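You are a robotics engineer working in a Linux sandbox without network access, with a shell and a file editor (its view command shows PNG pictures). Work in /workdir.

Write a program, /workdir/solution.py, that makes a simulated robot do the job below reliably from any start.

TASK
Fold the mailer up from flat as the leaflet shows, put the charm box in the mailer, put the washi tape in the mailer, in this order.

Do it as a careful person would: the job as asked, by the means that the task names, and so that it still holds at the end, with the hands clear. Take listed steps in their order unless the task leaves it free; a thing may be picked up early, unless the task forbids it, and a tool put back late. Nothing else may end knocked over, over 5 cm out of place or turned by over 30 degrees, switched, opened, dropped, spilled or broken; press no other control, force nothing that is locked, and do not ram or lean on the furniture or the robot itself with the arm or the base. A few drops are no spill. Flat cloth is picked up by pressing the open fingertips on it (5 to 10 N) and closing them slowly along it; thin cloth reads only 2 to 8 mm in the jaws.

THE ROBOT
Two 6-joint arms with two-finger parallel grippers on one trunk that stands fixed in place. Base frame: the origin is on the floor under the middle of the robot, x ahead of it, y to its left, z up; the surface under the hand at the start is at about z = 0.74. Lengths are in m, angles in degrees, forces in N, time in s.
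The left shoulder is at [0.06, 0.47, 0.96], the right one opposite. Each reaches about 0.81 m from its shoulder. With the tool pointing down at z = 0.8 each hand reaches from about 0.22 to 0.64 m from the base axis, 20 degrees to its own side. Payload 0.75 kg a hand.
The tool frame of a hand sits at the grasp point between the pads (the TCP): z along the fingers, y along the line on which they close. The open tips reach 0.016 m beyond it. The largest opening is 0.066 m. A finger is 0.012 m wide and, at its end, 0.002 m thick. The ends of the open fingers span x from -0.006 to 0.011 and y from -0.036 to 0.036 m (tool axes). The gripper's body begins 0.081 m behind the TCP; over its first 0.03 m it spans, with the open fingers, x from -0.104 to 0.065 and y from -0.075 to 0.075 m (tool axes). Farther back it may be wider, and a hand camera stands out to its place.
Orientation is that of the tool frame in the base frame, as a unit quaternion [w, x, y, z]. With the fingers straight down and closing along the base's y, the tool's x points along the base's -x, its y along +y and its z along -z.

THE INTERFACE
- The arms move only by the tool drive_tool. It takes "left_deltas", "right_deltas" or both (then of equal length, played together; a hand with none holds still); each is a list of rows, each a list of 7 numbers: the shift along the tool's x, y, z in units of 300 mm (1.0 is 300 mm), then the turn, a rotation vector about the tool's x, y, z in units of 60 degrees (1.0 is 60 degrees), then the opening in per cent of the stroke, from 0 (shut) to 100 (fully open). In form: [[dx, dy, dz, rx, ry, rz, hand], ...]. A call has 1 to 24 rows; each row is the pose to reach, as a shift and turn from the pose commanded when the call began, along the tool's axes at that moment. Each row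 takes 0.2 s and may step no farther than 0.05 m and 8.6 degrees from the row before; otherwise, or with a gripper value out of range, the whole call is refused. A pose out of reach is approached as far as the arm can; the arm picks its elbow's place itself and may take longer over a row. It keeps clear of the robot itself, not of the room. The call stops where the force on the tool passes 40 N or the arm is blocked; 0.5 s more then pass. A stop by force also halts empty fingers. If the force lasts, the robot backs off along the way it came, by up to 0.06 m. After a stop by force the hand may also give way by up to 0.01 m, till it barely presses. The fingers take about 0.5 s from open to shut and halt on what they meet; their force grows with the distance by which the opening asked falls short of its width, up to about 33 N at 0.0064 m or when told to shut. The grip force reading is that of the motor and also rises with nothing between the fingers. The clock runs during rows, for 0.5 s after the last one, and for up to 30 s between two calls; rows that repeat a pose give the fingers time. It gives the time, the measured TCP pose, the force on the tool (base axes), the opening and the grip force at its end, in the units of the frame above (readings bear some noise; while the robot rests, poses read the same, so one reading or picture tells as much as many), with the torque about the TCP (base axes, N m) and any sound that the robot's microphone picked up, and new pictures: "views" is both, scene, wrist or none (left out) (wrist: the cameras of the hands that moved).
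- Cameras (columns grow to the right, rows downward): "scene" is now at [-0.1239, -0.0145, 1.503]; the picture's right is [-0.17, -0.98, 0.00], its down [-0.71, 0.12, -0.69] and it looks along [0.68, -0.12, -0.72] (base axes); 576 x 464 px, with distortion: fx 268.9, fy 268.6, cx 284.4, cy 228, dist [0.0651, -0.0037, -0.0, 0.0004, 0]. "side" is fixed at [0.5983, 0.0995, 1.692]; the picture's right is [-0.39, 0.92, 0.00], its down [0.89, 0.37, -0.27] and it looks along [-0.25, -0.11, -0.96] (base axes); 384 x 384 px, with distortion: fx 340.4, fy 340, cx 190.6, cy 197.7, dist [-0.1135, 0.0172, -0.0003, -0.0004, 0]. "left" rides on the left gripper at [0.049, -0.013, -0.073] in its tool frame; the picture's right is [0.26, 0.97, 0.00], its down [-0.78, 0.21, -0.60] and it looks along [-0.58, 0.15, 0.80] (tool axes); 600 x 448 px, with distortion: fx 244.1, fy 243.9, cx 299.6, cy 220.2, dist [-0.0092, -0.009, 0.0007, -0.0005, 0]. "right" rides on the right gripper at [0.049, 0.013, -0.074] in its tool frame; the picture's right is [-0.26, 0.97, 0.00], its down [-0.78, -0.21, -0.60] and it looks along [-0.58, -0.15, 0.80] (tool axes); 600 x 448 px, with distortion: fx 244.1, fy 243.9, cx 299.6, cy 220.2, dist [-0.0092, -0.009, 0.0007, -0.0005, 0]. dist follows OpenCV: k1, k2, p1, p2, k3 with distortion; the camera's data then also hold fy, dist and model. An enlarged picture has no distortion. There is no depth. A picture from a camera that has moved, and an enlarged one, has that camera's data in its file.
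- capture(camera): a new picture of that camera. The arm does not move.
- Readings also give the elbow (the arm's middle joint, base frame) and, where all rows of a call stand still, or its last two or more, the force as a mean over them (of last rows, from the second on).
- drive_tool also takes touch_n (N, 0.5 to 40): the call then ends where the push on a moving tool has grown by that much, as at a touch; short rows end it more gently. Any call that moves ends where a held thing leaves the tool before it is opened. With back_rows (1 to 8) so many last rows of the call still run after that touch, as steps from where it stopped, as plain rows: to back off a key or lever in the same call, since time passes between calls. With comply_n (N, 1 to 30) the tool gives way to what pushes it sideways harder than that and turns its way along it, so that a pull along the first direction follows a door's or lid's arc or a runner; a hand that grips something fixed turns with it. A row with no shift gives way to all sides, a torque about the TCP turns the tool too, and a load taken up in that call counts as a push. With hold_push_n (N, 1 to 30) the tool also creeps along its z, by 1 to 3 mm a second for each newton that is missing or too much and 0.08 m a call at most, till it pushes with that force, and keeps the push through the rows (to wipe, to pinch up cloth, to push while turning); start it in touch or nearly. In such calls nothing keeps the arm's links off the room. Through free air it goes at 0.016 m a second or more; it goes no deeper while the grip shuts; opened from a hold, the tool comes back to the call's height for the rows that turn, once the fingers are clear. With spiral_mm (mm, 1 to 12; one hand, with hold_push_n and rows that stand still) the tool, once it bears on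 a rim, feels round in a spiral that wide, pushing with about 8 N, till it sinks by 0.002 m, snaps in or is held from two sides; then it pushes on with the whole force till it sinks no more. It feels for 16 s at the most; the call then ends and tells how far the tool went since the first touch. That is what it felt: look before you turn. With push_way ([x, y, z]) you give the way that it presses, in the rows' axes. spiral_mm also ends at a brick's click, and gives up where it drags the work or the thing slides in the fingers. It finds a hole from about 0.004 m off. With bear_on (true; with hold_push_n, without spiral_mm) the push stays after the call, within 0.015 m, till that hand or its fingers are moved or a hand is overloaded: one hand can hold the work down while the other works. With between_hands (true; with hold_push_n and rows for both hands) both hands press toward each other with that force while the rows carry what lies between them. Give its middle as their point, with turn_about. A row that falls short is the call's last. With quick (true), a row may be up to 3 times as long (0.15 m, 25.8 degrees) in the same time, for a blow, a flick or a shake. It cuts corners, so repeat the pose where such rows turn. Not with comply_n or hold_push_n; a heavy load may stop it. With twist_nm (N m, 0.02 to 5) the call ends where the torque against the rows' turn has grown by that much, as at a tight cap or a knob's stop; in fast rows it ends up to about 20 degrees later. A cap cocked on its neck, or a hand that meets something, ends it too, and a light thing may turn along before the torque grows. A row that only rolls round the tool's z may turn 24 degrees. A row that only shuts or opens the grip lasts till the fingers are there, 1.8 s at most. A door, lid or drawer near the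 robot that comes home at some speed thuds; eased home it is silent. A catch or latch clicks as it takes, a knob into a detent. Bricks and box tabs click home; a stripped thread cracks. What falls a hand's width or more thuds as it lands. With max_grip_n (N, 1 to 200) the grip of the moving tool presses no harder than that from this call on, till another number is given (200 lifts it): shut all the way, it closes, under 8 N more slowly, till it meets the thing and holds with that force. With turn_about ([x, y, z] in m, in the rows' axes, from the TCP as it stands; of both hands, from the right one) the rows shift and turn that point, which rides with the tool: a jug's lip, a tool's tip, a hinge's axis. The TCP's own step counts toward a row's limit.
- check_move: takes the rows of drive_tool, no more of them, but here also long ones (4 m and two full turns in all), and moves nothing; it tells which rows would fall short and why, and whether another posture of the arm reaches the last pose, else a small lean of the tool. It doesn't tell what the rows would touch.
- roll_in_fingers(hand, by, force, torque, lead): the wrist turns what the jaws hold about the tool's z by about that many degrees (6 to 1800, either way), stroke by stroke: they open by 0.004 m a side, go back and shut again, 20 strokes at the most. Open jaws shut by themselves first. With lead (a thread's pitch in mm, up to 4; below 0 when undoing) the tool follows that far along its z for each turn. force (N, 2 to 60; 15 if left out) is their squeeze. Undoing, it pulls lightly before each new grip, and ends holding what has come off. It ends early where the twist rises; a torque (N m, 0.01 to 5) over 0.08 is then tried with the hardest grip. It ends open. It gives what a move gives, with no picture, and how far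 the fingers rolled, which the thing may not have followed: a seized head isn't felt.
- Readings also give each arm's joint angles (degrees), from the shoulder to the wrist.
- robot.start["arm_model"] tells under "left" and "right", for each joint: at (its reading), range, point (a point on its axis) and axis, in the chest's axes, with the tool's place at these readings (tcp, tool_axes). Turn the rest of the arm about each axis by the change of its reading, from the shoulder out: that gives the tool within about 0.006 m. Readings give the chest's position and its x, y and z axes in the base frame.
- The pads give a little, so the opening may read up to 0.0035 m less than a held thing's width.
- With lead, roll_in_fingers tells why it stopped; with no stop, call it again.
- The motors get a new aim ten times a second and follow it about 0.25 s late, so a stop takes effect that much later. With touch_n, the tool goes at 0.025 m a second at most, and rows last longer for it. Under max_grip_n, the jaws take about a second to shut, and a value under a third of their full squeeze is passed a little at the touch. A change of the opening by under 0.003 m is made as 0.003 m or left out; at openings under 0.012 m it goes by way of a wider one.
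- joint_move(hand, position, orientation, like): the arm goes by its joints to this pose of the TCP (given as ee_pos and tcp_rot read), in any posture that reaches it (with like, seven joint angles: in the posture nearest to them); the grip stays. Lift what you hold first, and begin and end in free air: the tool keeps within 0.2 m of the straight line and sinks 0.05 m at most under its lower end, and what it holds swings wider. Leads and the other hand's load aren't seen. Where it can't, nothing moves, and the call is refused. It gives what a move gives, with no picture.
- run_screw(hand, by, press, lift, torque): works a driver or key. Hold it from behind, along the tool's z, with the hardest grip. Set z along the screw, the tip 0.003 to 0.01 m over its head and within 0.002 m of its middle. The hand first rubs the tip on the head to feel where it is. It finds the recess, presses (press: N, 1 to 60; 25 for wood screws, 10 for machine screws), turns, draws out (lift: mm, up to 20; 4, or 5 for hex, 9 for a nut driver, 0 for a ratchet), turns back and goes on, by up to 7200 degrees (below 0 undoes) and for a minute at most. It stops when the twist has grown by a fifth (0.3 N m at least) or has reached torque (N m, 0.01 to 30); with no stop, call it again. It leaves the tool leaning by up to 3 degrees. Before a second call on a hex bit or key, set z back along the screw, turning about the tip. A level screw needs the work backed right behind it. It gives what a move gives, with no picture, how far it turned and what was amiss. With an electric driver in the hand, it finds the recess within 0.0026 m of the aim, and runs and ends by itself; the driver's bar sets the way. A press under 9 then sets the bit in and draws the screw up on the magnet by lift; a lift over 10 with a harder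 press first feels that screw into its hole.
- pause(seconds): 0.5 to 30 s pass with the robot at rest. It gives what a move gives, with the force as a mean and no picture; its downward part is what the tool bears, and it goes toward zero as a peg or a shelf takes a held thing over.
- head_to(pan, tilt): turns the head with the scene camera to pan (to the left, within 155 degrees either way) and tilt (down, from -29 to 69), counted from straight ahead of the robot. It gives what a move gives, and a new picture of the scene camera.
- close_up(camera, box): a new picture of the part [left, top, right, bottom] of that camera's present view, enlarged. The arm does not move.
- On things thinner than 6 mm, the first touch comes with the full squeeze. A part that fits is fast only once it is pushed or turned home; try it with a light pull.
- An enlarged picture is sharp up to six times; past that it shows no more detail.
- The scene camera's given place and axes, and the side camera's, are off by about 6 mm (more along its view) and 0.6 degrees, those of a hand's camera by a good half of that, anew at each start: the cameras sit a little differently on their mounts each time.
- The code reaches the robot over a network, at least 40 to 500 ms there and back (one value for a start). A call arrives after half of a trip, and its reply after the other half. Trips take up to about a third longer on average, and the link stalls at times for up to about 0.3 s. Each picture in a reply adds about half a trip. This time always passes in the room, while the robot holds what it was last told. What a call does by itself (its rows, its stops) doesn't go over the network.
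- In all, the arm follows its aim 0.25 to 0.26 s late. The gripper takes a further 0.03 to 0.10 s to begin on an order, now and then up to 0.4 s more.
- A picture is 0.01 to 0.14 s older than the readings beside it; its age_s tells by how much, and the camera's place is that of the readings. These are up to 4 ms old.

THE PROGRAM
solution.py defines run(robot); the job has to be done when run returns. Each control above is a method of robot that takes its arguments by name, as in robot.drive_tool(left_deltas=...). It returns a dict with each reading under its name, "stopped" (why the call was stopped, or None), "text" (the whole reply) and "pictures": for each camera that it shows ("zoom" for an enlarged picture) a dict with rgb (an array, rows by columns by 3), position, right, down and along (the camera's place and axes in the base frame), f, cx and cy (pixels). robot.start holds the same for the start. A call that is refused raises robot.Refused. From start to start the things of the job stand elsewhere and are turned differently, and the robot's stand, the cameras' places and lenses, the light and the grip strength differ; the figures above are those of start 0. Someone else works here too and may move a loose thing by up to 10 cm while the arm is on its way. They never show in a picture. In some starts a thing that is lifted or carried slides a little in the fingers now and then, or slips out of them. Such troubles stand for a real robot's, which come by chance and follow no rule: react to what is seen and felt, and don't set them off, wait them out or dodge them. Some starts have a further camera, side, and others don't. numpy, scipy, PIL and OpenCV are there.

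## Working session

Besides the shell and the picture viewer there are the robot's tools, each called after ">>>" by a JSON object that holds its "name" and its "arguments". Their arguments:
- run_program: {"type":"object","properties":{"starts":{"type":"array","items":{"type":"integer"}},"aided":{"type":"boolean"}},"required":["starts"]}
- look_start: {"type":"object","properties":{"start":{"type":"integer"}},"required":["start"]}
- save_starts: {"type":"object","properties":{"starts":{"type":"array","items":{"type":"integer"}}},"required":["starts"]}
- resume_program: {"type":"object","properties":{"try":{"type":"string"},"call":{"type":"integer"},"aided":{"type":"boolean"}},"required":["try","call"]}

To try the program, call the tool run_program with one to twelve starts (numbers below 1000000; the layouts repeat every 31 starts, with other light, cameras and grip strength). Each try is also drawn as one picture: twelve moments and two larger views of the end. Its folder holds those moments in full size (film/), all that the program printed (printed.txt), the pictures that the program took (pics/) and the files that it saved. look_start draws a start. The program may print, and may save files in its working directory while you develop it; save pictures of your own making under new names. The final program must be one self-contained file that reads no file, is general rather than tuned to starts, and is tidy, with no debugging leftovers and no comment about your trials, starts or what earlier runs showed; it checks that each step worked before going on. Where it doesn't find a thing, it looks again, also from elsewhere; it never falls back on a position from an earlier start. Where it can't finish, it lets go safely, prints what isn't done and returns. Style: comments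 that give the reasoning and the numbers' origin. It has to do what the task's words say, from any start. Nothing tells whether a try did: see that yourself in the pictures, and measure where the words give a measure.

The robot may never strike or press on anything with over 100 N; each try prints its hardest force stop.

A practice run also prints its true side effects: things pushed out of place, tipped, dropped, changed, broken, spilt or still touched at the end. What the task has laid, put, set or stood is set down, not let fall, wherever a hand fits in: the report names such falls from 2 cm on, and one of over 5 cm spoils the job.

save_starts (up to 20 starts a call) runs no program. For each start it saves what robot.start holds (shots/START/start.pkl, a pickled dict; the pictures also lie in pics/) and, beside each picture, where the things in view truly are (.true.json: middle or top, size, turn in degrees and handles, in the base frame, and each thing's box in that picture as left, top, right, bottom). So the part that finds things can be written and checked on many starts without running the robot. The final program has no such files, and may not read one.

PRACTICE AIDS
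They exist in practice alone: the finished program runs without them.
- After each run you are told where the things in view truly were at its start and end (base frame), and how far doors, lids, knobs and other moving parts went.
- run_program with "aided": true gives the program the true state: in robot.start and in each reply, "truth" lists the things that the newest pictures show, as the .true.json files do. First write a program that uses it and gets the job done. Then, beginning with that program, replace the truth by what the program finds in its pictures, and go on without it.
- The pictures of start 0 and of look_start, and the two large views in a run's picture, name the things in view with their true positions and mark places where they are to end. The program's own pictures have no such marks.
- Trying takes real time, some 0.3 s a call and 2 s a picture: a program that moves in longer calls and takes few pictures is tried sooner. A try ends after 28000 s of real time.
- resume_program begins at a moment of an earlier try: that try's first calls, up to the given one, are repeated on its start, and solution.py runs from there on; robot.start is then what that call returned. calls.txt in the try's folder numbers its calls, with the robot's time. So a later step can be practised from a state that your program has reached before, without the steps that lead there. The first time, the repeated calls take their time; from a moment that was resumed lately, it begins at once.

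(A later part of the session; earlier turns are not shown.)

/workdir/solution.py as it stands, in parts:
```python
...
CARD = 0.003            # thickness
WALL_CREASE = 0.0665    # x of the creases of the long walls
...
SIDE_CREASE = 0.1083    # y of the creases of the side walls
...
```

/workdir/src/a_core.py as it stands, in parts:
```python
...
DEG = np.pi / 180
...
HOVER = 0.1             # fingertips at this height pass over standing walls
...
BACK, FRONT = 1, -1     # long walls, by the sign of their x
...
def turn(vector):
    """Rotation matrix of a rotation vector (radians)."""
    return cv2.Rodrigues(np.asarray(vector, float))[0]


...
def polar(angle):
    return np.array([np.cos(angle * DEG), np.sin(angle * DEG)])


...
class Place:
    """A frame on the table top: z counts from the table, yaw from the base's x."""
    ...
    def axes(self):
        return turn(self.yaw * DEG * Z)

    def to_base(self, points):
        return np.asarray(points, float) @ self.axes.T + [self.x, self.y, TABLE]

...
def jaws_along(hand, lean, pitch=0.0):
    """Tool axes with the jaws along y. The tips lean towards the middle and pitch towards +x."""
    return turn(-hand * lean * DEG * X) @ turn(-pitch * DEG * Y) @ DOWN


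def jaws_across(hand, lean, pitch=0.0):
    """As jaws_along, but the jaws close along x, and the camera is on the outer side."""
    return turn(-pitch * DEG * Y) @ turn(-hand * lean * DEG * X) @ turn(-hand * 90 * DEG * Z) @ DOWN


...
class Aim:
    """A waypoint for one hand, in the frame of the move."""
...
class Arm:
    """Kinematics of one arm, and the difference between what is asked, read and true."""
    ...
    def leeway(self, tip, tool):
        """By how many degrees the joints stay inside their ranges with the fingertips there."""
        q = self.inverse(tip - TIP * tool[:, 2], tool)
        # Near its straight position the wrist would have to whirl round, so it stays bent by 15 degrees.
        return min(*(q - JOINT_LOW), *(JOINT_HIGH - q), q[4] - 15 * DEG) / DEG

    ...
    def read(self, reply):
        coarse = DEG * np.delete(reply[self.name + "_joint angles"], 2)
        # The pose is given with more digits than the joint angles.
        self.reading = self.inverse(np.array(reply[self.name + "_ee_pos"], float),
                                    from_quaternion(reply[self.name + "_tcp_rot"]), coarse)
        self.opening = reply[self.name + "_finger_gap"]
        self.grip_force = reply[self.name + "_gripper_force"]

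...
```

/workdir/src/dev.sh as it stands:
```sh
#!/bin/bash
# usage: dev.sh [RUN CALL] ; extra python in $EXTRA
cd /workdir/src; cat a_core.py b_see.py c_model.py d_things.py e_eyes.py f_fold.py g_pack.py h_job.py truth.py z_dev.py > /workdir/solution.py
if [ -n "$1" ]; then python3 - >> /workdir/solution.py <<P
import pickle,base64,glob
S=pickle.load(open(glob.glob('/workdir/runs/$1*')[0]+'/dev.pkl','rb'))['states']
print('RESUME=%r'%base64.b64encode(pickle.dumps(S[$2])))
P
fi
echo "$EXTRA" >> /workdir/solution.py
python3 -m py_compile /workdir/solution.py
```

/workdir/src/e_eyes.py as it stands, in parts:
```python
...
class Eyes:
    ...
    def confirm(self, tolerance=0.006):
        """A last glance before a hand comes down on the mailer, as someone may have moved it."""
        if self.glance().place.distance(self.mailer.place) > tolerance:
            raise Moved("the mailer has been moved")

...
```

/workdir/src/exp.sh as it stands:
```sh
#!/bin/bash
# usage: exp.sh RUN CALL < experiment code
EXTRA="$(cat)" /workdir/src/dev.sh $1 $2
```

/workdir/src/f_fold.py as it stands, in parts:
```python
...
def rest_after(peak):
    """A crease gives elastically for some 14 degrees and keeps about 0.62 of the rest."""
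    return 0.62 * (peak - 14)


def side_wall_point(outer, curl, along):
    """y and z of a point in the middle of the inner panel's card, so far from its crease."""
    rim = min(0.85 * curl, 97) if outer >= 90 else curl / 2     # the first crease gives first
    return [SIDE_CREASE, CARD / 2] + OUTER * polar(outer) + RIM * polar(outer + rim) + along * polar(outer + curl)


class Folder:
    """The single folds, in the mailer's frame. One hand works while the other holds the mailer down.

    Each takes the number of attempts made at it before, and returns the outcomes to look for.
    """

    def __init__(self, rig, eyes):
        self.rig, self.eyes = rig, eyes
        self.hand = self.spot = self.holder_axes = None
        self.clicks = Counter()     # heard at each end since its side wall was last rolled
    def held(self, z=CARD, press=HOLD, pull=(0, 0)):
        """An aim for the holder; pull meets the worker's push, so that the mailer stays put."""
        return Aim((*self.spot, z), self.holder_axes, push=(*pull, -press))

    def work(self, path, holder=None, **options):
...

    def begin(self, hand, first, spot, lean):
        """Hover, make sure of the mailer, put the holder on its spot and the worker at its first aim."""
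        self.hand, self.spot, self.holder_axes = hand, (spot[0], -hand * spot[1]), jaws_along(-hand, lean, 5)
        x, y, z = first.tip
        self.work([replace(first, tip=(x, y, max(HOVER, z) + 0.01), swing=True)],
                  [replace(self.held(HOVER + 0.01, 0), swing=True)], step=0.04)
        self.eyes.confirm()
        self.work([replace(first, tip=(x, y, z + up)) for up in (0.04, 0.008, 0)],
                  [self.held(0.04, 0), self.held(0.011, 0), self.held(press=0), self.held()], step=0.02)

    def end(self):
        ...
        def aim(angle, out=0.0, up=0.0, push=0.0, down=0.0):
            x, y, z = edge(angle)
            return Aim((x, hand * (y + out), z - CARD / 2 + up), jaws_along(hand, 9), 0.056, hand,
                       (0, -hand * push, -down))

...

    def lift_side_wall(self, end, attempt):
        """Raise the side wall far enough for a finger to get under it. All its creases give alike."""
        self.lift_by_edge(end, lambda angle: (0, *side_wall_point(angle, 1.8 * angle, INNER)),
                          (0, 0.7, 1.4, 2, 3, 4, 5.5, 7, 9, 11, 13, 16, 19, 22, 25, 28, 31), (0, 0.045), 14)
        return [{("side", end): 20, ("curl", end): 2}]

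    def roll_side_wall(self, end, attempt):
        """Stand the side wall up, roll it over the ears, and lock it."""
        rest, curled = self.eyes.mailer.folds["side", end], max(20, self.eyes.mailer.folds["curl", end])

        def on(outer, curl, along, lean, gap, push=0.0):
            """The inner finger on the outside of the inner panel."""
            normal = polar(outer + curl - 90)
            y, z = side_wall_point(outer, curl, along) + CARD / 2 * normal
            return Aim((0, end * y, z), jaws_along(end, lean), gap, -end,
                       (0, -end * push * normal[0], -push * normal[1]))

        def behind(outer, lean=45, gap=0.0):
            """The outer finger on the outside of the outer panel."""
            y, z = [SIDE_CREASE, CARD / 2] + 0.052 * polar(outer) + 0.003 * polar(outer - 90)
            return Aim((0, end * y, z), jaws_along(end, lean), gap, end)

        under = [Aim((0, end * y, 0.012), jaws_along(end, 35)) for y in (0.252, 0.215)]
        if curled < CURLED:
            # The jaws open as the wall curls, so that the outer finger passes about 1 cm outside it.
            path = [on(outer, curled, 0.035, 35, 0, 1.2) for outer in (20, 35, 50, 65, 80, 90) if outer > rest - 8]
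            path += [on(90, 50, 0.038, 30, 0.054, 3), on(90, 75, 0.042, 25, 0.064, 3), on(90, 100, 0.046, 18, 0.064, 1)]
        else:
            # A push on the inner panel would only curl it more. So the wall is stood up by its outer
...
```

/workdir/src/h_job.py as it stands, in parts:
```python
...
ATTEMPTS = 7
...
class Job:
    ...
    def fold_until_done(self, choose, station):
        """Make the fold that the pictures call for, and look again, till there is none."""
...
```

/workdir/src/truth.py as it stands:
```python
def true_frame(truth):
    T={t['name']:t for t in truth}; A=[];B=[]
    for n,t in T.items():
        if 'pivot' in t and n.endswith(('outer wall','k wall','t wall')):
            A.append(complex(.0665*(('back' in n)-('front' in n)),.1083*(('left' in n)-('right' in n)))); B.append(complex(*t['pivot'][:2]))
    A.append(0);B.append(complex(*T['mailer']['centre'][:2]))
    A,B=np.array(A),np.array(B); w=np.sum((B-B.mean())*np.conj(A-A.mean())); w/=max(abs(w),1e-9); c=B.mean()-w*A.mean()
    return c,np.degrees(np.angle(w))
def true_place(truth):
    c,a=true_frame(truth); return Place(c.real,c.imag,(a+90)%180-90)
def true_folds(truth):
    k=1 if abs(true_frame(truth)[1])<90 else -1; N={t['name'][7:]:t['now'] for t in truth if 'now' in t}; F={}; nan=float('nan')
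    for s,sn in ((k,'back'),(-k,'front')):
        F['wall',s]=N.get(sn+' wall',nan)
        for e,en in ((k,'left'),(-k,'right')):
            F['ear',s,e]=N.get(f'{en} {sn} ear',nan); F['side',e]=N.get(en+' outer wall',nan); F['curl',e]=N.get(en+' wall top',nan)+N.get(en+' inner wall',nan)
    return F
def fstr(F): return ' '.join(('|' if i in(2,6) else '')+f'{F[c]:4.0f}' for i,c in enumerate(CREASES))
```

```bash
cd /workdir/src; cat z_dev.py | head -120; grep -n "^[A-Z_, ]* = " c_model.py
```

```text
# ================================================================ development only
import pickle, base64, time, traceback
RESUME = None
STOP_AFTER = None
_run = run
_log = open('log.txt', 'w')
def say(*a):
    print(*a, file=_log, flush=True)
def mm(v): return '(' + ' '.join(f'{1000 * x:.0f}' for x in v) + ')'
def pstr(p): return f'({1000 * p.x:.1f} {1000 * p.y:.1f} {p.yaw:.1f})'
class Tap:
    def __init__(s, robot):
        s.r = robot; s.start = robot.start; s.Refused = robot.Refused; s.n = 0; s.truth = robot.start.get('truth'); s.job = None
        s.t = 0; s.calls = []
    def __getattr__(s, name):
        def f(**k):
            s.n += 1
            try: r = getattr(s.r, name)(**k)
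            except s.Refused as e:
                say(f'  #{s.n} {name} REFUSED {e}'); raise
            s.truth = r.get('truth', s.truth); s.t = r.get('t', s.t)
            if s.job and name == 'drive_tool': r = dict(r); r['aimq'] = {h: (a.q.copy(), a.offset.copy()) for h, a in s.job.rig.arms.items()}
            s.calls.append((s.n, name, k, {a: b for a, b in r.items() if a not in ('pictures', 'text')}))
            if name == 'drive_tool' and s.job:
                line = f'  #{s.n} t={s.t:.0f} {len(k.get("left_deltas") or k.get("right_deltas"))}r'
                place = s.job.eyes.mailer.place if s.job.eyes.mailer else BASE
                for arm in s.job.rig.arms.values():
                    if arm.name + '_deltas' in k:
                        arm.read(r); tcp, tool = arm.forward(arm.q)
                        err = (arm.fingertip() - (tcp + TIP * tool[:, 2])) @ place.axes
                        line += f' {arm.name[0].upper()}{mm(place.from_base(arm.fingertip()))} e{mm(err)} g{1000 * arm.opening:.1f}/{arm.grip_force:.1f} F{length(r[arm.name + "_force"]):.0f}'
                if s.truth and s.job.eyes.mailer:
                    try:
                        tp = true_place(s.truth); line += ' ' + re.sub(' +', ' ', fstr(true_folds(s.truth))) + ' rim ' + '/'.join(f"{t['now']:.0f}" for t in sorted(s.truth, key=lambda t: -t.get('centre', [0, 0])[1]) if t['name'].endswith('top')) + f' @{1000 * tp.x:.0f},{1000 * tp.y:.0f},{tp.yaw:.0f}'
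                    except Exception: pass
                odd = [l for l in r['text'].split('\n') if not re.match(r'(t:|left|right|chest|head pan|truth|stops so far|stopped in)', l)]
                say(line, (r['stopped'] or '')[:75], *odd)
            return r
        return f
def picture_of(view): return view.meta
_view_init = View.__init__
def _init(self, picture, error, arm=None):
    _view_init(self, picture, error, arm)
    self.meta = dict(n=TAP.n, hand=arm and arm.hand, reading=arm and arm.reading, offset=arm and arm.offset.copy(), error=np.array(error))
View.__init__ = _init
def plain(m): return (astuple(m.place), dict(m.folds))
def state(job):
    return dict(n=TAP.n, arms={h: {k: getattr(a, k) for k in ('offset', 'mount', 'q', 'lag', 'push', 'command', 'gap', 'asked_gap')} for h, a in job.rig.arms.items()},
                scene_error=job.eyes.scene_error, mailer=plain(job.eyes.mailer), stations={k: astuple(p) for k, p in job.stations.items()},
                attempts=dict(job.attempts), clicks=dict(job.folder.clicks))
STATES, FITS = {}, []
_fit = fit_mailer
def fit_mailer(views, guesses, creases=None):
    t0 = time.process_time(); m, wrong = _fit(views, guesses, creases)
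    FITS.append(dict(views=[v.meta for v in views], guesses=[plain(g) for g in guesses], creases=creases and list(creases), result=plain(m), wrong=wrong, truth=TAP.truth))
    line = f' {"LOOK" if len(views) > 1 else "conf"} #{TAP.n} {pstr(m.place)} wrong {wrong:.3f} cpu {time.process_time() - t0:.1f}'
    try:
        p = true_place(TAP.truth); line += f' err({1000 * (m.place.x - p.x):.1f} {1000 * (m.place.y - p.y):.1f} {m.place.yaw - p.yaw:.1f})'
        if len(views) > 1: line += f'\n     est  {fstr(m.folds)}\n     true {fstr(true_folds(TAP.truth))}'
    except Exception:
        if len(views) > 1: line += f'\n     est  {fstr(m.folds)}'
    say(line); return m, wrong
_find = find_thing
def find_thing(view, kind, near=None):
    th = _find(view, kind, near); line = f' find #{TAP.n} {kind.name} ' + (f'{pstr(th.place)} edge={th.on_edge}' if th else 'None')
    FITS.append(dict(views=[view.meta], kind=kind.name, near=near and astuple(near), truth=TAP.truth))
    for t in TAP.truth or []:
        if t['name'] == kind.name: line += f' true {mm(t["centre"])} yaw {t["yaw"]} tilt {t["tilt"]}'
    say(line); return th
_cal = calibrate
def calibrate(*a):
    e, p, sh = _cal(*a); line = f' CAL {pstr(p)} shares min {min(sh):.2f} p10 {np.percentile(sh, 10):.2f}'
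    if TAP.truth: line += ' true ' + pstr(true_place(TAP.truth))
    say(line); return e, p, sh
class Enough(Exception): pass
def traced(cls, name):
    f = getattr(cls, name)
    def g(self, *a, **k):
        if TAP.job.eyes.mailer: STATES[TAP.n] = state(TAP.job)
        say(f'{name} {[x for x in a if isinstance(x, (int, Place, Kind, Thing))]} after #{TAP.n} t={TAP.t}')
        if STOP_AFTER and STOP_AFTER(name, a): raise Enough
        try: return f(self, *a, **k)
        except Exception as e:
            say(f' !! {name}: {type(e).__name__} {e}'); raise
    g.__name__ = name; setattr(cls, name, g)
for _n in ('drag', 'lift_ear', 'crank_wall', 'flatten_ear', 'fold_wall', 'tuck_ear', 'lift_side_wall', 'roll_side_wall', 'lock_side_wall'): traced(Folder, _n)
traced(Carrier, 'carry'); traced(Job, 'withdraw'); traced(Job, 'make_room'); traced(Job, 'pack')
_job_init = Job.__init__
def _jinit(self, robot):
    _job_init(self, robot); TAP.job = self
    if RESUME:
        S = pickle.loads(base64.b64decode(RESUME)); TAP.n += S['n']
        for h, d in S['arms'].items(): self.rig.arms[h].__dict__.update(d)
        self.eyes.scene_error = S['scene_error']; self.eyes.scene.locate(S['scene_error'])
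        self.eyes.mailer = Mailer(Place(*S['mailer'][0]), S['mailer'][1]); self.stations = {k: Place(*p) for k, p in S['stations'].items()}
        self.attempts.update({k: min(v, 1) - 1 if k[0] != 'fold_wall' else v for k, v in S['attempts'].items()}); self.folder.clicks.update(S['clicks'])
        self.eyes.calibrate = lambda: None
        self.choose_stations = lambda: None
Job.__init__ = _jinit
def run(robot):
    global TAP
    TAP = Tap(robot)
    try: experiment(Job(TAP)) if 'experiment' in globals() else _run(TAP)
    except Enough: pass
    except Exception:
        say(traceback.format_exc()); print(traceback.format_exc()[-600:])
    finally:
        say(f'END #{TAP.n} t={TAP.t}')
        pickle.dump(dict(states=STATES, fits=FITS, calls=TAP.calls), open('dev.pkl', 'wb'))
7:CREASES = {**{("wall", side): (0, 130) for side in (BACK, FRONT)},
24:FLOOR_PANEL = strip(WALL_CREASE, -SIDE_CREASE, WALL_CREASE, SIDE_CREASE, (0, 1, 2, 3))
25:WALL_PANEL = slab([(WALL_CREASE, -EAR_CREASE), (WALL_CREASE, EAR_CREASE), (0.129, EAR_CREASE), (0.129, -EAR_CREASE)],
27:EAR_PANEL = slab([(0.0694, EAR_CREASE), (0.127, EAR_CREASE), *QUARTER[3:7]], (0,))
28:OUTER_PANEL = strip(0.068, SIDE_CREASE, 0.068, SIDE_CREASE + OUTER, (0, 2))
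29:RIM_PANEL = strip(0.064, SIDE_CREASE + OUTER, 0.064, SIDE_CREASE + OUTER + RIM, (0, 2))
30:INNER_PANEL = strip(0.064, SIDE_CREASE + OUTER + RIM, 0.061, SIDE_CREASE + OUTER + RIM + INNER, (0,))
```

```bash
cd /workdir/src; for r in 067_start2 067_start3 067_start4 067_start6 067_start7 067_start8 068_start7 068_start10 068_start11 068_start12 068_start13 068_start14; do echo == $r; awk '/^lift_side_wall/{on=1; printf "%s %s %s: ", $2,$3,$5; n=0; next} /^[a-z]/{on=0} on&&/^  #/{n++; if($3=="5r"||$3=="1r"||$3=="6r"){match($0,/[LR]\([^)]*\) e\([^)]*\) g5[0-9.]*\/[0-9.]* F[0-9]*/); s=substr($0,RSTART,RLENGTH); printf "%s | ", s}} on&&/^     true/{t=$0; gsub(/ +/," ",t); split(t,a,"|"); print " ->" a[3]}' ../runs/$r*/log.txt; done | sed 's/ e(/e(/g' | cut -c1-170
```

```text
== 067_start2
[1, 0] #228: L(2 213 5)e(2 1 0) g55.9/2.9 F14 | L(3 213 5)e(3 1 0) g56.2/4.7 F17 |  -> 24 0 2 0
[-1, 0] #252: R(1 -212 4)e(1 -1 -0) g55.9/2.5 F8 | R(1 -211 5)e(1 1 0) g56.6/4.0 F16 |  -> 90 1 179 0
[-1, 1] #262: R(1 -211 4)e(1 1 0) g55.9/2.5 F14 | R(1 -210 4)e(1 1 0) g56.6/4.7 F18 |  -> 90 20 179 9
== 067_start3
[1, 0] #207: L(1 213 5)e(1 1 1) g57.8/2.7 F14 | L(1 212 5)e(1 1 1) g58.5/4.8 F14 |  -> 18 0 13 1
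[-1, 0] #231: R(-1 -217 4)e(-1 -5 -0) g58.1/3.4 F9 | R(-0 -210 5)e(-0 1 0) g57.8/2.9 F17 | R(-0 -210 5)e(-0 2 0) g58.5/5.0 F17 |  -> 90 22 179 2
== 067_start4
[1, 0] #216: L(-1 213 6)e(-1 1 2) g57.7/2.7 F15 | L(-0 213 6)e(-0 1 1) g56.6/5.1 F21 |  -> 15 0 16 0
[-1, 0] #239: R(1 -214 5)e(1 -2 0) g58.0/3.1 F19 | R(2 -210 5)e(2 1 1) g58.0/3.9 F16 | R(1 -210 5)e(1 1 0) g58.0/4.0 F19 |  -> 90 19 179 10
== 067_start6
[1, 0] #217: L(1 211 6)e(1 -0 1) g55.6/2.3 F14 | L(1 210 6)e(1 -1 2) g56.2/4.2 F15 |  -> 15 0 16 1
[-1, 0] #241: R(0 -215 6)e(0 -3 1) g56.0/3.5 F13 | R(1 -212 6)e(1 -1 2) g56.0/3.5 F16 | R(1 -212 6)e(1 -0 2) g56.4/5.1 F18 |  -> 90 18 179 12
== 067_start7
[1, 0] #290: L(2 212 7)e(2 0 2) g57.8/1.8 F18 | L(2 210 7)e(2 -1 3) g56.2/4.8 F19 |  -> 23 0 4 0
[-1, 0] #314: R(0 -212 5)e(0 0 0) g57.6/2.4 F13 | R(1 -211 5)e(1 1 0) g58.2/4.1 F16 |  -> 90 20 179 9
== 067_start8
[1, 0] #203: L(0 211 5)e(0 -0 1) g56.4/3.3 F13 | L(0 211 5)e(0 -1 1) g56.8/4.5 F15 |  -> 14 0 17 0
[-1, 0] #229: R(-1 -218 6)e(-1 -6 1) g57.6/5.0 F25 |  -> 90 16 179 13
== 068_start7
[1, 0] #216: L(1 212 7)e(1 -0 2) g55.4/2.0 F14 | L(1 211 7)e(1 -1 2) g56.2/4.0 F16 |  -> 15 0 15 0
[-1, 0] #241: R(-0 -212 5)e(-0 -1 0) g55.7/2.7 F12 | R(-0 -212 5)e(-0 -0 0) g56.4/5.4 F16 |  -> 90 0 179 1
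[-1, 1] #251: R(1 -214 4)e(1 -3 -0) g56.0/3.3 F17 | R(2 -212 4)e(2 -0 -0) g55.9/2.9 F18 | R(2 -212 4)e(2 0 -0) g56.4/4.6 F17 |  -> 90 18 179 12
== 068_start10
[1, 0] #263: L(-2 210 1)e(-2 -2 -3) g58.1/3.4 F9 | L(-2 210 2)e(-2 -2 -3) g58.5/3.8 F11 | L(-2 210 2)e(-2 -2 -3) g58.5/4.0 F13 |  -> 1 0 -2 0
[1, 1] #274: L(-3 211 2)e(-3 -1 -3) g57.0/3.8 F10 | L(-2 211 2)e(-2 -1 -3) g57.4/4.3 F13 |  -> 1 0 -1 0
[1, 2] #284: L(-2 210 1)e(-2 -1 -3) g57.0/3.1 F11 | L(-1 210 2)e(-1 -1 -3) g57.4/4.0 F9 |  -> 1 0 -2 0
[1, 3] #294: L(-3 211 1)e(-3 -1 -3) g57.0/3.4 F12 | L(-3 211 2)e(-3 -1 -3) g57.4/4.4 F13 |  -> 0 0 1 0
[1, 4] #313: L(-2 211 2)e(-2 -1 -3) g56.6/3.7 F11 | L(-2 211 2)e(-2 -1 -3) g57.0/3.7 F12 | L(-2 211 2)e(-2 -1 -2) g57.0/4.4 F15 |  -> 24 0 2 0
[-1, 0] #344: R(0 -212 5)e(0 -0 1) g55.9/2.7 F15 | R(0 -211 5)e(0 1 1) g57.4/5.2 F17 |  -> 90 18 179 12
== 068_start11
[1, 0] #251: L(1 214 5)e(1 3 1) g56.6/2.7 F15 | L(1 213 5)e(1 2 1) g57.0/4.0 F16 |  -> 0 0 5 0
[1, 1] #261: L(-1 212 5)e(-1 0 1) g56.4/2.3 F13 | L(-0 211 6)e(-0 -1 1) g57.5/5.0 F16 |  -> 19 0 12 0
[-1, 0] #288: R(0 -216 5)e(0 -5 0) g58.9/4.5 F23 |  -> 90 1 179 -2
[-1, 1] #297: R(-0 -216 5)e(-0 -4 0) g58.9/5.4 F21 |  -> 90 1 179 -1
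[-1, 2] #306: R(-0 -218 5)e(-0 -6 0) g59.1/5.7 F24 |  -> 90 0 179 -1
[-1, 3] #315: R(0 -217 5)e(0 -5 0) g58.2/5.6 F24 |  -> 90 1 179 -2
[-1, 4] #324: R(-1 -217 5)e(-1 -5 0) g57.5/4.7 F19 |  -> 90 0 179 -0
[-1, 5] #333: R(0 -218 5)e(0 -6 0) g57.7/5.4 F21 |  -> 90 0 179 1
[-1, 6] #342: R(0 -218 5)e(0 -7 0) g57.5/4.7 F20 |  -> 90 18 179 9
== 068_start12
[1, 0] #222: L(1 210 5)e(1 -1 0) g57.7/2.4 F13 | L(1 210 5)e(1 -1 1) g56.6/5.0 F14 |  -> 21 0 9 0
[-1, 0] #250: R(1 -211 5)e(1 1 1) g57.4/1.7 F14 | R(1 -209 5)e(1 2 1) g58.0/4.0 F17 |  -> 90 18 179 9
== 068_start13
[1, 0] #208: L(2 215 5)e(2 3 1) g55.7/3.2 F14 | L(2 212 6)e(2 1 1) g55.9/3.8 F16 | L(2 212 6)e(2 1 1) g56.4/4.6 F14 |  -> 12 0 19 0
[-1, 0] #233: R(0 -217 6)e(0 -5 1) g58.3/4.5 F22 |  -> 90 0 179 0
[-1, 1] #251: R(1 -218 6)e(1 -6 1) g57.1/5.3 F24 |  -> 90 9 179 19
[-1, 2] #260: R(1 -218 5)e(1 -6 1) g57.1/5.2 F23 |  -> 90 12 179 20
== 068_start14
[1, 0] #225: L(1 213 6)e(1 1 2) g55.6/2.0 F15 | L(1 212 6)e(1 1 2) g56.3/4.6 F20 |  -> 15 0 16 0
[-1, 0] #248: R(1 -211 5)e(1 0 1) g55.6/2.5 F13 | R(1 -211 5)e(1 1 1) g56.3/4.5 F14 |  -> 90 1 179 -2
[-1, 1] #258: R(2 -215 5)e(2 -3 1) g55.9/2.9 F17 | R(2 -211 5)e(2 0 1) g55.9/3.1 F14 | R(2 -211 6)e(2 1 1) g56.3/4.8 F16 |  -> 90 1 179 -1
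[-1, 2] #269: R(0 -218 5)e(0 -7 0) g56.1/3.9 F22 | R(0 -212 5)e(0 -0 1) g55.9/3.7 F17 | R(0 -211 5)e(0 1 1) g55.9/3.8 F16 | R(1 -210 5)e(1 1 1) g56.3/4.3 F17 |  -> 90 1 1
[-1, 3] #281: R(1 -215 5)e(1 -3 1) g56.1/4.1 F21 |  -> 90 0 179 -0
[-1, 4] #290: R(1 -214 5)e(1 -2 1) g55.6/2.3 F14 | R(1 -211 5)e(1 1 1) g56.1/3.7 F16 | R(1 -211 5)e(1 1 1) g56.7/6.2 F19 |  -> 90 0 179 1
[-1, 5] #301: R(3 -216 5)e(3 -4 1) g56.1/3.5 F19 | R(2 -211 5)e(2 0 1) g55.9/3.4 F13 | R(2 -211 5)e(2 1 1) g56.3/5.3 F16 |  -> 90 18 179 11
```

```bash
cd /workdir/src; sed -n 1,60p c_model.py; grep -n "WALL_CREASE\b.*=\|SIDE_CREASE.*=\|^CARD\|^OUTER\|^WALL_HEIGHT\|^EAR" b_see.py | head; cat off.py; cat e_eyes.py
```

```text
# ---------------------------------------------------------------- the mailer, folded in part

# The creases, with the range (degrees, up and inwards) in which each is looked for. A side
# wall's "curl" is the sum of its two upper creases: 180 when it is rolled over the ears.
CREASES = {**{("wall", side): (0, 130) for side in (BACK, FRONT)},
           **{("ear", side, end): (-90, 150) for side in (BACK, FRONT) for end in (LEFT, RIGHT)},
           **{("side", end): (0, 100) for end in (LEFT, RIGHT)},
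           **{("curl", end): (0, 185) for end in (LEFT, RIGHT)}}


def slab(outline, creased):
    """A panel: its lower and upper face, and which edges are cut rather than creased."""
    faces = np.array([[(x, y, z) for x, y in outline] for z in (0, CARD)])
    return faces, [i for i in range(len(outline)) if i not in creased]


def strip(x0, y0, x1, y1, creased):
    return slab([(-x0, y0), (x0, y0), (x1, y1), (-x1, y1)], creased)


# The panels of the back wall and the left end; the others are their mirror images.
FLOOR_PANEL = strip(WALL_CREASE, -SIDE_CREASE, WALL_CREASE, SIDE_CREASE, (0, 1, 2, 3))
WALL_PANEL = slab([(WALL_CREASE, -EAR_CREASE), (WALL_CREASE, EAR_CREASE), (0.129, EAR_CREASE), (0.129, -EAR_CREASE)],
                  (0, 1, 3))
EAR_PANEL = slab([(0.0694, EAR_CREASE), (0.127, EAR_CREASE), *QUARTER[3:7]], (0,))
OUTER_PANEL = strip(0.068, SIDE_CREASE, 0.068, SIDE_CREASE + OUTER, (0, 2))
RIM_PANEL = strip(0.064, SIDE_CREASE + OUTER, 0.064, SIDE_CREASE + OUTER + RIM, (0, 2))
INNER_PANEL = strip(0.064, SIDE_CREASE + OUTER + RIM, 0.061, SIDE_CREASE + OUTER + RIM + INNER, (0,))


def about_wall_crease(points, angle):
    """Points that ride on the back wall, when that is folded up by this angle."""
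    pivot = np.array([WALL_CREASE, 0, CARD / 2])
    return (np.asarray(points) - pivot) @ turn(angle * DEG * Y) + pivot


def about_cross_crease(points, y, angle):
    """Points beyond a crease across the left end, when that is folded up by this angle."""
    pivot = np.array([0, y, CARD / 2])
    return (np.asarray(points) - pivot) @ turn(-angle * DEG * X) + pivot


def on_ear(points, wall, ear):
    return about_wall_crease(about_cross_crease(points, EAR_CREASE, ear), wall)


def on_side_wall(points, *angles):
    """Points of the outer panel, the rim or the inner panel, by the number of angles given."""
    for y, angle in reversed(list(zip(np.cumsum([SIDE_CREASE, OUTER, RIM]), angles))):
        points = about_cross_crease(points, y, angle)
    return points


@dataclass
class Mailer:
    place: Place
    folds: dict         # the angle of each crease
    radius = 0.14
93:CARD = 0.003            # thickness
94:WALL_CREASE = 0.0665    # x of the creases of the long walls
95:WALL_HEIGHT = 0.0625
96:EAR_CREASE = 0.1048     # y of the creases of the ears
97:EAR_LENGTH = 0.0627
98:SIDE_CREASE = 0.1083    # y of the creases of the side walls
99:OUTER, RIM, INNER = 0.063, 0.0067, 0.0612   # the three panels of a side wall, from the floor out
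import pickle,glob,sys,time,os,json
exec(''.join(open('/workdir/src/'+f).read() for f in 'a_core.py b_see.py c_model.py d_things.py e_eyes.py f_fold.py g_pack.py h_job.py truth.py'.split()))
np.set_printoptions(precision=4,suppress=True,linewidth=200)
from PIL import Image
_start=pickle.load(open('/workdir/shots/2/start.pkl','rb'))
class Run:
    def __init__(s,name):
        s.dir=glob.glob(f'/workdir/runs/{name}*')[0] if not os.path.isdir(f'/workdir/runs/{name}') else f'/workdir/runs/{name}'
        s.__dict__.update(pickle.load(open(s.dir+'/dev.pkl','rb')))
        pre=sorted({f.split('_')[0] for f in os.listdir(s.dir+'/pics')},key=int)
        ns=[n for n,name,k,r in s.calls if name in('head_to','close_up','capture') or k.get('views','none')!='none']
        s.pic=dict(zip(ns[::-1],pre[::-1]))
    def file(s,n,cam): return f'{s.dir}/pics/{s.pic[n]}_{cam}.png'
    def files(s,*ns): return [f for n in ns if n in s.pic for f in sorted(glob.glob(f'{s.dir}/pics/{s.pic[n]}_*.png'))]
    def view(s,m):
        f=s.file(m['n'],HAND_NAME[m['hand']] if m['hand'] else 'zoom'); p=json.load(open(f[:-3]+'json')); p['rgb']=np.array(Image.open(f).convert('RGB'))
        arm=None
        if m['hand']: arm=Arm(m['hand'],_start); arm.reading=m['reading']; arm.offset=m['offset']
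        return View(p,m['error'],arm)
def unplain(m): return Mailer(Place(*m[0]),dict(m[1]))


# ---------------------------------------------------------------- looking

BASE = Place()
HANDS_UP = ((0.4, 0.25), (0.35, 0.45), (0.3, 0.2))     # x and outward y; each hides other parts of the table
# Postures for the calibration pictures, spread like those of the folds: the fingertips' x and
# outward y from the blank's middle, their height, and the hand's turn. Inner and outer ones
# alternate, so that with the right hand one step ahead the two stay apart.
SURVEY = [(-0.05, 0.21, 0.16, jaws_along, 25, 0), (-0.06, 0.12, 0.10, jaws_along, 10, 10),
          (-0.07, 0.21, 0.10, jaws_along, 40, 5), (-0.02, 0.10, 0.09, jaws_along, 35, 5),
          (-0.07, 0.22, 0.09, jaws_along, 5, 0), (0.03, 0.14, 0.10, jaws_along, 45, -10),
          (0.04, 0.21, 0.09, jaws_across, 0, 10), (0.06, 0.13, 0.10, jaws_across, 25, -12),
          (0.00, 0.20, 0.18, jaws_across, 5, 0), (0.00, 0.10, 0.09, jaws_across, 15, 0),
          (-0.06, 0.20, 0.10, jaws_across, 25, 8), (-0.04, 0.13, 0.12, jaws_across, 10, -10)]


class Eyes:
    """Takes the pictures, and keeps what they last showed of the mailer."""

    def __init__(self, rig):
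        self.rig = rig
        self.scene_error = np.zeros(6)
        self.mailer = None
        # The head stays like this from here on, so that one correction serves all its pictures.
        self.scene = View(rig.note(rig.robot.head_to(pan=0, tilt=55))["pictures"]["scene"], self.scene_error)

    def zoom(self, middle, half_x, half_y):
        """An enlarged scene picture of the table round that place."""
        corners = self.scene.project([(middle.x + x, middle.y + y, TABLE)
                                      for x in (-half_x, half_x) for y in (-half_y, half_y)])
        low, high = np.clip([corners.min(0), corners.max(0)], 0, self.scene.size - 1).astype(int)
        reply = self.rig.note(self.rig.robot.close_up(camera="scene", box=np.r_[low, high].tolist()))
        return View(reply["pictures"]["zoom"], self.scene_error)

    def from_hands(self, place, paths):
        """Move the hands and take their cameras' pictures there."""
        pictures = self.rig.move(place, paths, step=0.04, wait=1, views="wrist")["pictures"]
        return [View(pictures[arm.name], arm.mount, arm) for arm in map(self.rig.arms.get, paths)]

    def raise_hands(self, x=0.4, y=0.25):
        """Both hands so high that the scene camera sees the table under them."""
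        self.rig.move(BASE, {hand: [Aim((x, y * hand, 0.27), jaws_along(hand, 10), STROKE, swing=True)]
                             for hand in (LEFT, RIGHT)}, step=0.04)

    def overview(self):
        return self.zoom(Place(0.45, 0), 0.3, 0.5)

    def see_blank(self):
        """A scene picture of the flat blank, and its place."""
        for x, y in HANDS_UP:
            self.raise_hands(x, y)
            place = teal_patch(self.overview())
            view = place and self.zoom(place, 0.24, 0.3)
            place = view and find_blank(view)
            if place:
                return view, place
        raise GiveUp("no flat mailer is to be seen")

    def calibrate(self):
        """Correct arms and cameras by pictures of the blank, which must lie still meanwhile."""
        for _ in range(3):
            view, place = self.see_blank()
            middle = Place(np.clip(place.x, 0.42, 0.46), np.clip(place.y, -0.04, 0.04))
            pairs = []
            for i in range(len(SURVEY)):
                paths = {}
                for hand in (LEFT, RIGHT):
                    x, y, z, jaws, lean, pitch = SURVEY[(i + (hand == RIGHT)) % len(SURVEY)]
                    paths[hand] = [Aim((x, y * hand, z), jaws(hand, lean, pitch), STROKE, swing=True)]
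                pairs.append(self.from_hands(middle, paths))
            error, place, shares = calibrate(list(zip(*pairs)), view, place)
            if np.percentile(shares, 10) > 0.7:
                self.scene_error = error
                self.scene.locate(error)
                self.mailer = Mailer(place, dict.fromkeys(CREASES, 0.0))
                for arm in self.rig.arms.values():
                    arm.q = arm.q + arm.offset
                return
            for arm in self.rig.arms.values():
                arm.offset, arm.mount = np.zeros(6), np.zeros(6)
        raise GiveUp("the pictures of the flat mailer do not agree")

    def look(self, outcomes=()):
        """Fit the mailer anew. Each outcome gives angles that the creases worked on may now have.

        From the head a lying and a standing long wall look much alike, so the hands look
        along the mailer from both ends as well.
        """
        creases = [crease for crease in CREASES if crease[0] == "wall" or any(crease in each for each in outcomes)]
        guesses = [self.mailer] + [self.mailer.folded(outcome) for outcome in outcomes]
        for attempt in range(4):
            place = self.mailer.place
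            station = Place(np.clip(place.x, 0.36, 0.52), np.clip(place.y, -0.1, 0.1), np.clip(place.yaw, -15, 15))
            views = self.from_hands(station, {
                hand: [Aim((0, 0.2 * hand, 0.14 + 0.02 * attempt), jaws_across(hand, 20, 10), STROKE, swing=True)]
                for hand in (LEFT, RIGHT)})
            self.mailer, wrong = fit_mailer([self.zoom(place, 0.17, 0.27)] + views, guesses, creases)
            if wrong < 0.02 and self.mailer.place.distance(place) < 0.06:
                return
            guesses = [Mailer(self.mailer.place, guess.folds) for guess in guesses] + [self.mailer]
            if wrong >= 0.02:
                creases = list(CREASES)
        if wrong > 0.1:
            raise GiveUp("the mailer's shape cannot be made out")

    def glance(self):
        """The mailer in a new scene picture, its folds taken as they were."""
        return fit_mailer([self.zoom(self.mailer.place, 0.17, 0.27)], [self.mailer])[0]

    def confirm(self, tolerance=0.006):
        """A last glance before a hand comes down on the mailer, as someone may have moved it."""
        if self.glance().place.distance(self.mailer.place) > tolerance:
            raise Moved("the mailer has been moved")

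    def locate(self):
        """Follow the finished mailer to wherever it is now."""
        for _ in range(4):
            last, self.mailer = self.mailer, self.glance()
            if self.mailer.place.distance(last.place) < 0.02:
                break
        return self.mailer

    def search(self):
        """Pictures of the table from ever more places. Only a hand can see behind the mailer's walls."""
        for x, y in HANDS_UP:
            self.raise_hands(x, y)
            yield self.overview()
            for middle in (0.35, -0.35, 0):
                yield self.zoom(Place(0.45, middle), 0.3, 0.3)
        place = self.mailer.place
        for hand in (LEFT, RIGHT):
            # The hand's camera looks forwards, so the hand stays on the near side of what it is to see.
            for x, y in ((place.x - 0.04, place.y * hand), (0.3, 0.3), (0.42, 0.3), (0.42, 0.48), (0.5, 0.1)):
                yield from self.from_hands(BASE, {hand: [
                    Aim((x, y * hand, 0.18), jaws_along(hand, 15, -10), STROKE, swing=True)]})
            self.raise_hands()

    def find(self, kind):
        for view in self.search():
            thing = find_thing(view, kind)
            if thing and not view.arm:
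                thing = find_thing(self.zoom(thing.place, 0.15, 0.2), kind, thing.place)
            if thing:
                if view.arm:
                    self.raise_hands()
                return thing
        raise GiveUp(f"the {kind.name} is not to be seen")
```

```bash
cd /workdir/src; cat > /tmp/lw.py <<'E'
exec(open('/workdir/src/off.py').read())
arms={h:Arm(h,_start) for h in (1,-1)}
places=[Place(0.457+dx,dy,-6+dyaw) for dx in(-.02,0,.02) for dy in (-.035,0,.035) for dyaw in(-5,5)]
def lw(h,tip,axes): return min(arms[h].leeway(p.to_base(tip),p.axes@axes) for p in places)
for side in (FRONT,BACK):
  for lean in (0,10,20,30):
    print('holder',side,lean,[round(min(lw(h,(side*0.0665,h*y,z),jaws_across(h,lean+t)) for z in(0.036,0.11) for t in (0,-5,5))) for h in(1,-1) for y in (0.0,0.03)])
  print('worker',side,[round(min(lw(h,(side*0.045,h*y,z),jaws_along(h,35)) for y,z in((0.252,0.005),(0.21,0.005),(0.16,0.09),(0.252,0.11)))) for h in(1,-1)])
E
python3 /tmp/lw.py
```

```text
holder -1 0 [-6, -4, -6, -6]
holder -1 10 [-2, 12, -6, 10]
holder -1 20 [13, 18, 12, 13]
holder -1 30 [16, 16, 6, 6]
worker -1 [19, 9]
holder 1 0 [-6, -6, -6, -6]
holder 1 10 [-7, -7, -7, -7]
holder 1 20 [-8, -8, -8, -8]
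holder 1 30 [-9, -9, -9, -8]
worker 1 [10, 15]
```

```bash
cd /workdir/src; cp f_fold.py /tmp/f_fold_old.py; python3 - <<'E'
s=open('f_fold.py').read()
s=s.replace('''    def begin(self, hand, first, spot, lean):
        """Hover, make sure of the mailer, put the holder on its spot and the worker at its first aim."""
        self.hand, self.spot, self.holder_axes = hand, (spot[0], -hand * spot[1]), jaws_along(-hand, lean, 5)
        x, y, z = first.tip
        self.work([replace(first, tip=(x, y, max(HOVER, z) + 0.01), swing=True)],
                  [replace(self.held(HOVER + 0.01, 0), swing=True)], step=0.04)
        self.eyes.confirm()
        self.work([replace(first, tip=(x, y, z + up)) for up in (0.04, 0.008, 0)],
                  [self.held(0.04, 0), self.held(0.011, 0), self.held(press=0), self.held()], step=0.02)
''','''    def hover(self, hand, first, holder):
        """Bring the worker and the holder over their first aims, and make sure of the mailer."""
        self.hand = hand
        self.work([above(first)], [above(holder)], step=0.04)
        self.eyes.confirm()

    def begin(self, hand, first, spot, lean):
        """Put the holder on that spot of the floor, and the worker at its first aim."""
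        self.spot, self.holder_axes = (spot[0], -hand * spot[1]), jaws_along(-hand, lean, 5)
        self.hover(hand, first, self.held(press=0))
        self.work([raised(first, 0.04), raised(first, 0.008), first],
                  [self.held(0.04, 0), self.held(0.011, 0), self.held(press=0), self.held()], step=0.02)
''')
s=s.replace('''class Folder:
''','''def on_inner_panel(end, outer, curl, along, lean, gap=0.0, push=0.0):
    """The inner finger on the outside of a side wall's inner panel."""
    normal = polar(outer + curl - 90)
    y, z = side_wall_point(outer, curl, along) + CARD / 2 * normal
    return Aim((0, end * y, z), jaws_along(end, lean), gap, -end, (0, -end * push * normal[0], -push * normal[1]))


def raised(aim, by):
    return replace(aim, tip=aim.tip + by * Z)


def above(aim):
    """The aim, lifted clear of standing walls."""
    return replace(raised(aim, max(HOVER - aim.tip[2], 0) + 0.01), swing=True)


class Folder:
''')
a=s.index('    def lift_side_wall'); b=s.index('        def behind(outer, lean=45')
s=s[:a]+'''    def lift_side_wall(self, end, attempt):
        """Tilt the mailer by its front wall till a finger gets under the side wall, and bend that up."""
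        x, z = [WALL_CREASE, CARD / 2] + 0.036 * polar(self.eyes.mailer.folds["wall", FRONT])
        far_end = -end * SIDE_CREASE * Y

        def gripping(gap=CARD, tilt=0.0, press=0.0):
            tilted = turn(end * tilt * DEG * X)
            return Aim(far_end + tilted @ ((-x, -end * 0.02, z) - far_end), tilted @ jaws_across(-end, 20), gap,
                       push=(0, 0, -press), squeeze=gap == CARD)

        outside, under = (Aim((0, end * y, 0.008), jaws_along(end, 35)) for y in (0.256, 0.218))
        self.hover(end, outside, gripping(0.04))
        self.work([raised(outside, 0.03), outside], [raised(gripping(0.04), 0.035), gripping(0.04)], step=0.02)
        self.work([outside], [gripping()], wait=2)
        if self.rig.arms[-end].opening > 0.0008:
            self.work([outside, under], [raised(gripping(tilt=6), 0.004)], step=0.008)
            self.work([on_inner_panel(end, outer, 20, 0.035, 35, push=1.2) for outer in (20, 35, 50)],
                      [gripping(press=4), gripping(press=8)], step=0.012)
        self.work([raised(outside, 0.045), raised(outside, 0.045), above(outside)],
                  [gripping(press=4), gripping(), gripping(0.04), gripping(0.04), above(gripping(0.04))], step=0.02)
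        return [{("side", end): rest_after(50), ("curl", end): 6}]

    def roll_side_wall(self, end, attempt):
        """Stand the side wall up, roll it over the ears, and lock it."""
        rest, curled = self.eyes.mailer.folds["side", end], max(20, self.eyes.mailer.folds["curl", end])
        on = partial(on_inner_panel, end)

'''+s[b:]
open('f_fold.py','w').write(s)
E
cat > x_tilt.py <<'E'
def experiment(job):
    job.make_room=lambda:None
    job.attempts.clear()
    global ATTEMPTS; ATTEMPTS=2
    try: job.fold_until_done(job.next_for_ends, job.stations[FRONT])
    except GiveUp as e: print(e)
E
./exp.sh 068_start11 251 < x_ends.py; ls ../runs | tail -3
```

```text
068_start13
068_start14
068_start7
```

>>> {"name": "resume_program", "arguments": {"try": "068_start11", "call": 251, "aided": true}}

```text
start 11: the program ran to its end; ended at 785 s after 71 calls; force stops 1, the hardest at 40 N; side effects: none; picture: runs/069_start11/film.png
truly, at the start (base frame, m): mailer middle [0.458, 0.046, 0.741], turned -88.0 degrees; charm box middle [0.49, 0.357, 0.753], turned 105.0 degrees; mailer inside top [0.462, 0.047, 0.743], turned -88.0 degrees; washi tape middle [0.357, -0.288, 0.75], turned 28.0 degrees; mailer right front ear middle [0.366, -0.092, 0.741], turned to 0.0 degrees (shut 90.0, open 0.0); mailer right outer wall middle [0.463, -0.093, 0.741], turned to 0.0 degrees (shut 90.0, open 0.0); mailer right wall top middle [0.464, -0.128, 0.741], turned to 0.0 degrees (shut 90.0, open 0.0); mailer front wall middle [0.36, 0.043, 0.741], turned to 0.0 degrees (shut 90.0, open 0.0); mailer right inner wall middle [0.466, -0.163, 0.741], turned to 0.0 degrees (shut 90.0, open 0.0); mailer left front ear middle [0.356, 0.178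, 0.741], turned to 0.0 degrees (shut 90.0, open 0.0); mailer right back ear middle [0.559, -0.085, 0.741], turned to 0.0 degrees (shut 90.0, open 0.0); mailer back wall middle [0.556, 0.05, 0.741], turned to 0.0 degrees (shut 90.0, open 0.0); mailer left outer wall middle [0.452, 0.186, 0.741], turned to 0.0 degrees (shut 90.0, open 0.0); mailer left wall top middle [0.451, 0.221, 0.741], turned to 0.0 degrees (shut 90.0, open 0.0); mailer left inner wall middle [0.45, 0.255, 0.741], turned to 0.0 degrees (shut 90.0, open 0.0); sequin pot middle [0.58, -0.33, 0.759], turned -90.0 degrees
truly, at the end (base frame, m): mailer middle [0.462, 0.014, 0.741], turned -96.0 degrees; charm box middle [0.477, 0.396, 0.753], turned 105.0 degrees; mailer inside top [0.466, 0.014, 0.743], turned -96.0 degrees; washi tape middle [0.357, -0.288, 0.75], turned 28.0 degrees; mailer right wall top middle [0.452, -0.091, 0.805], turned to 80.2 degrees (shut 90.0, open 0.0); mailer left wall top middle [0.473, 0.119, 0.805], turned to 80.2 degrees (shut 90.0, open 0.0); mailer right outer wall middle [0.452, -0.094, 0.773], turned to 89.6 degrees (shut 90.0, open 0.0); mailer left outer wall middle [0.473, 0.122, 0.773], turned to 89.6 degrees (shut 90.0, open 0.0); mailer right inner wall middle [0.452, -0.087, 0.775], turned to 99.1 degrees (shut 90.0, open 0.0); mailer left inner wall middle [0.472, 0.115, 0.775], turned to 99.1 degrees (shut 90.0, open 0.0); mailer right front ear middle [0.416, -0.087, 0.772], turned to 89.6 degrees (shut 90.0, open 0.0); mailer right back ear middle [0.489, -0.094, 0.772], turned to 89.6 degrees (shut 90.0, open 0.0); mailer left back ear middle [0.509, 0.115, 0.772], turned to 89.6 degrees (shut 90.0, open 0.0); mailer left front ear middle [0.437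, 0.122, 0.772], turned to 89.6 degrees (shut 90.0, open 0.0); sequin pot middle [0.58, -0.33, 0.759], turned -90.0 degrees; mailer front wall middle [0.396, 0.021, 0.773], turned to 90.4 degrees (shut 90.0, open 0.0)
truly, parts that move: mailer right front ear turns from 90 (shut) to 0 (open) degrees: 0 at the start, -78 to 172 on the way, 89.6 at the end; mailer right outer wall turns from 90 (shut) to 0 (open) degrees: 0 at the start, -0.1 to 90.3 on the way, 89.6 at the end; mailer right wall top turns from 90 (shut) to 0 (open) degrees: 0 at the start, 0 to 99.3 on the way, 80.2 at the end; mailer front wall turns from 90 (shut) to 0 (open) degrees: 0 at the start, -0.1 to 161.2 on the way, 90.4 at the end; mailer right inner wall turns from 90 (shut) to 0 (open) degrees: 0 at the start, -0.1 to 109.2 on the way, 99.1 at the end; mailer left front ear turns from 90 (shut) to 0 (open) degrees: 0 at the start, -78 to 172 on the way, 89.6 at the end; mailer right back ear turns from 90 (shut) to 0 (open) degrees: 0 at the start, -76.9 to 172 on the way, 89.6 at the end; mailer back wall turns from 90 (shut) to 0 (open) degrees: 0 at the start, 0 to 160.9 on the way, 89.2 at the end
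```

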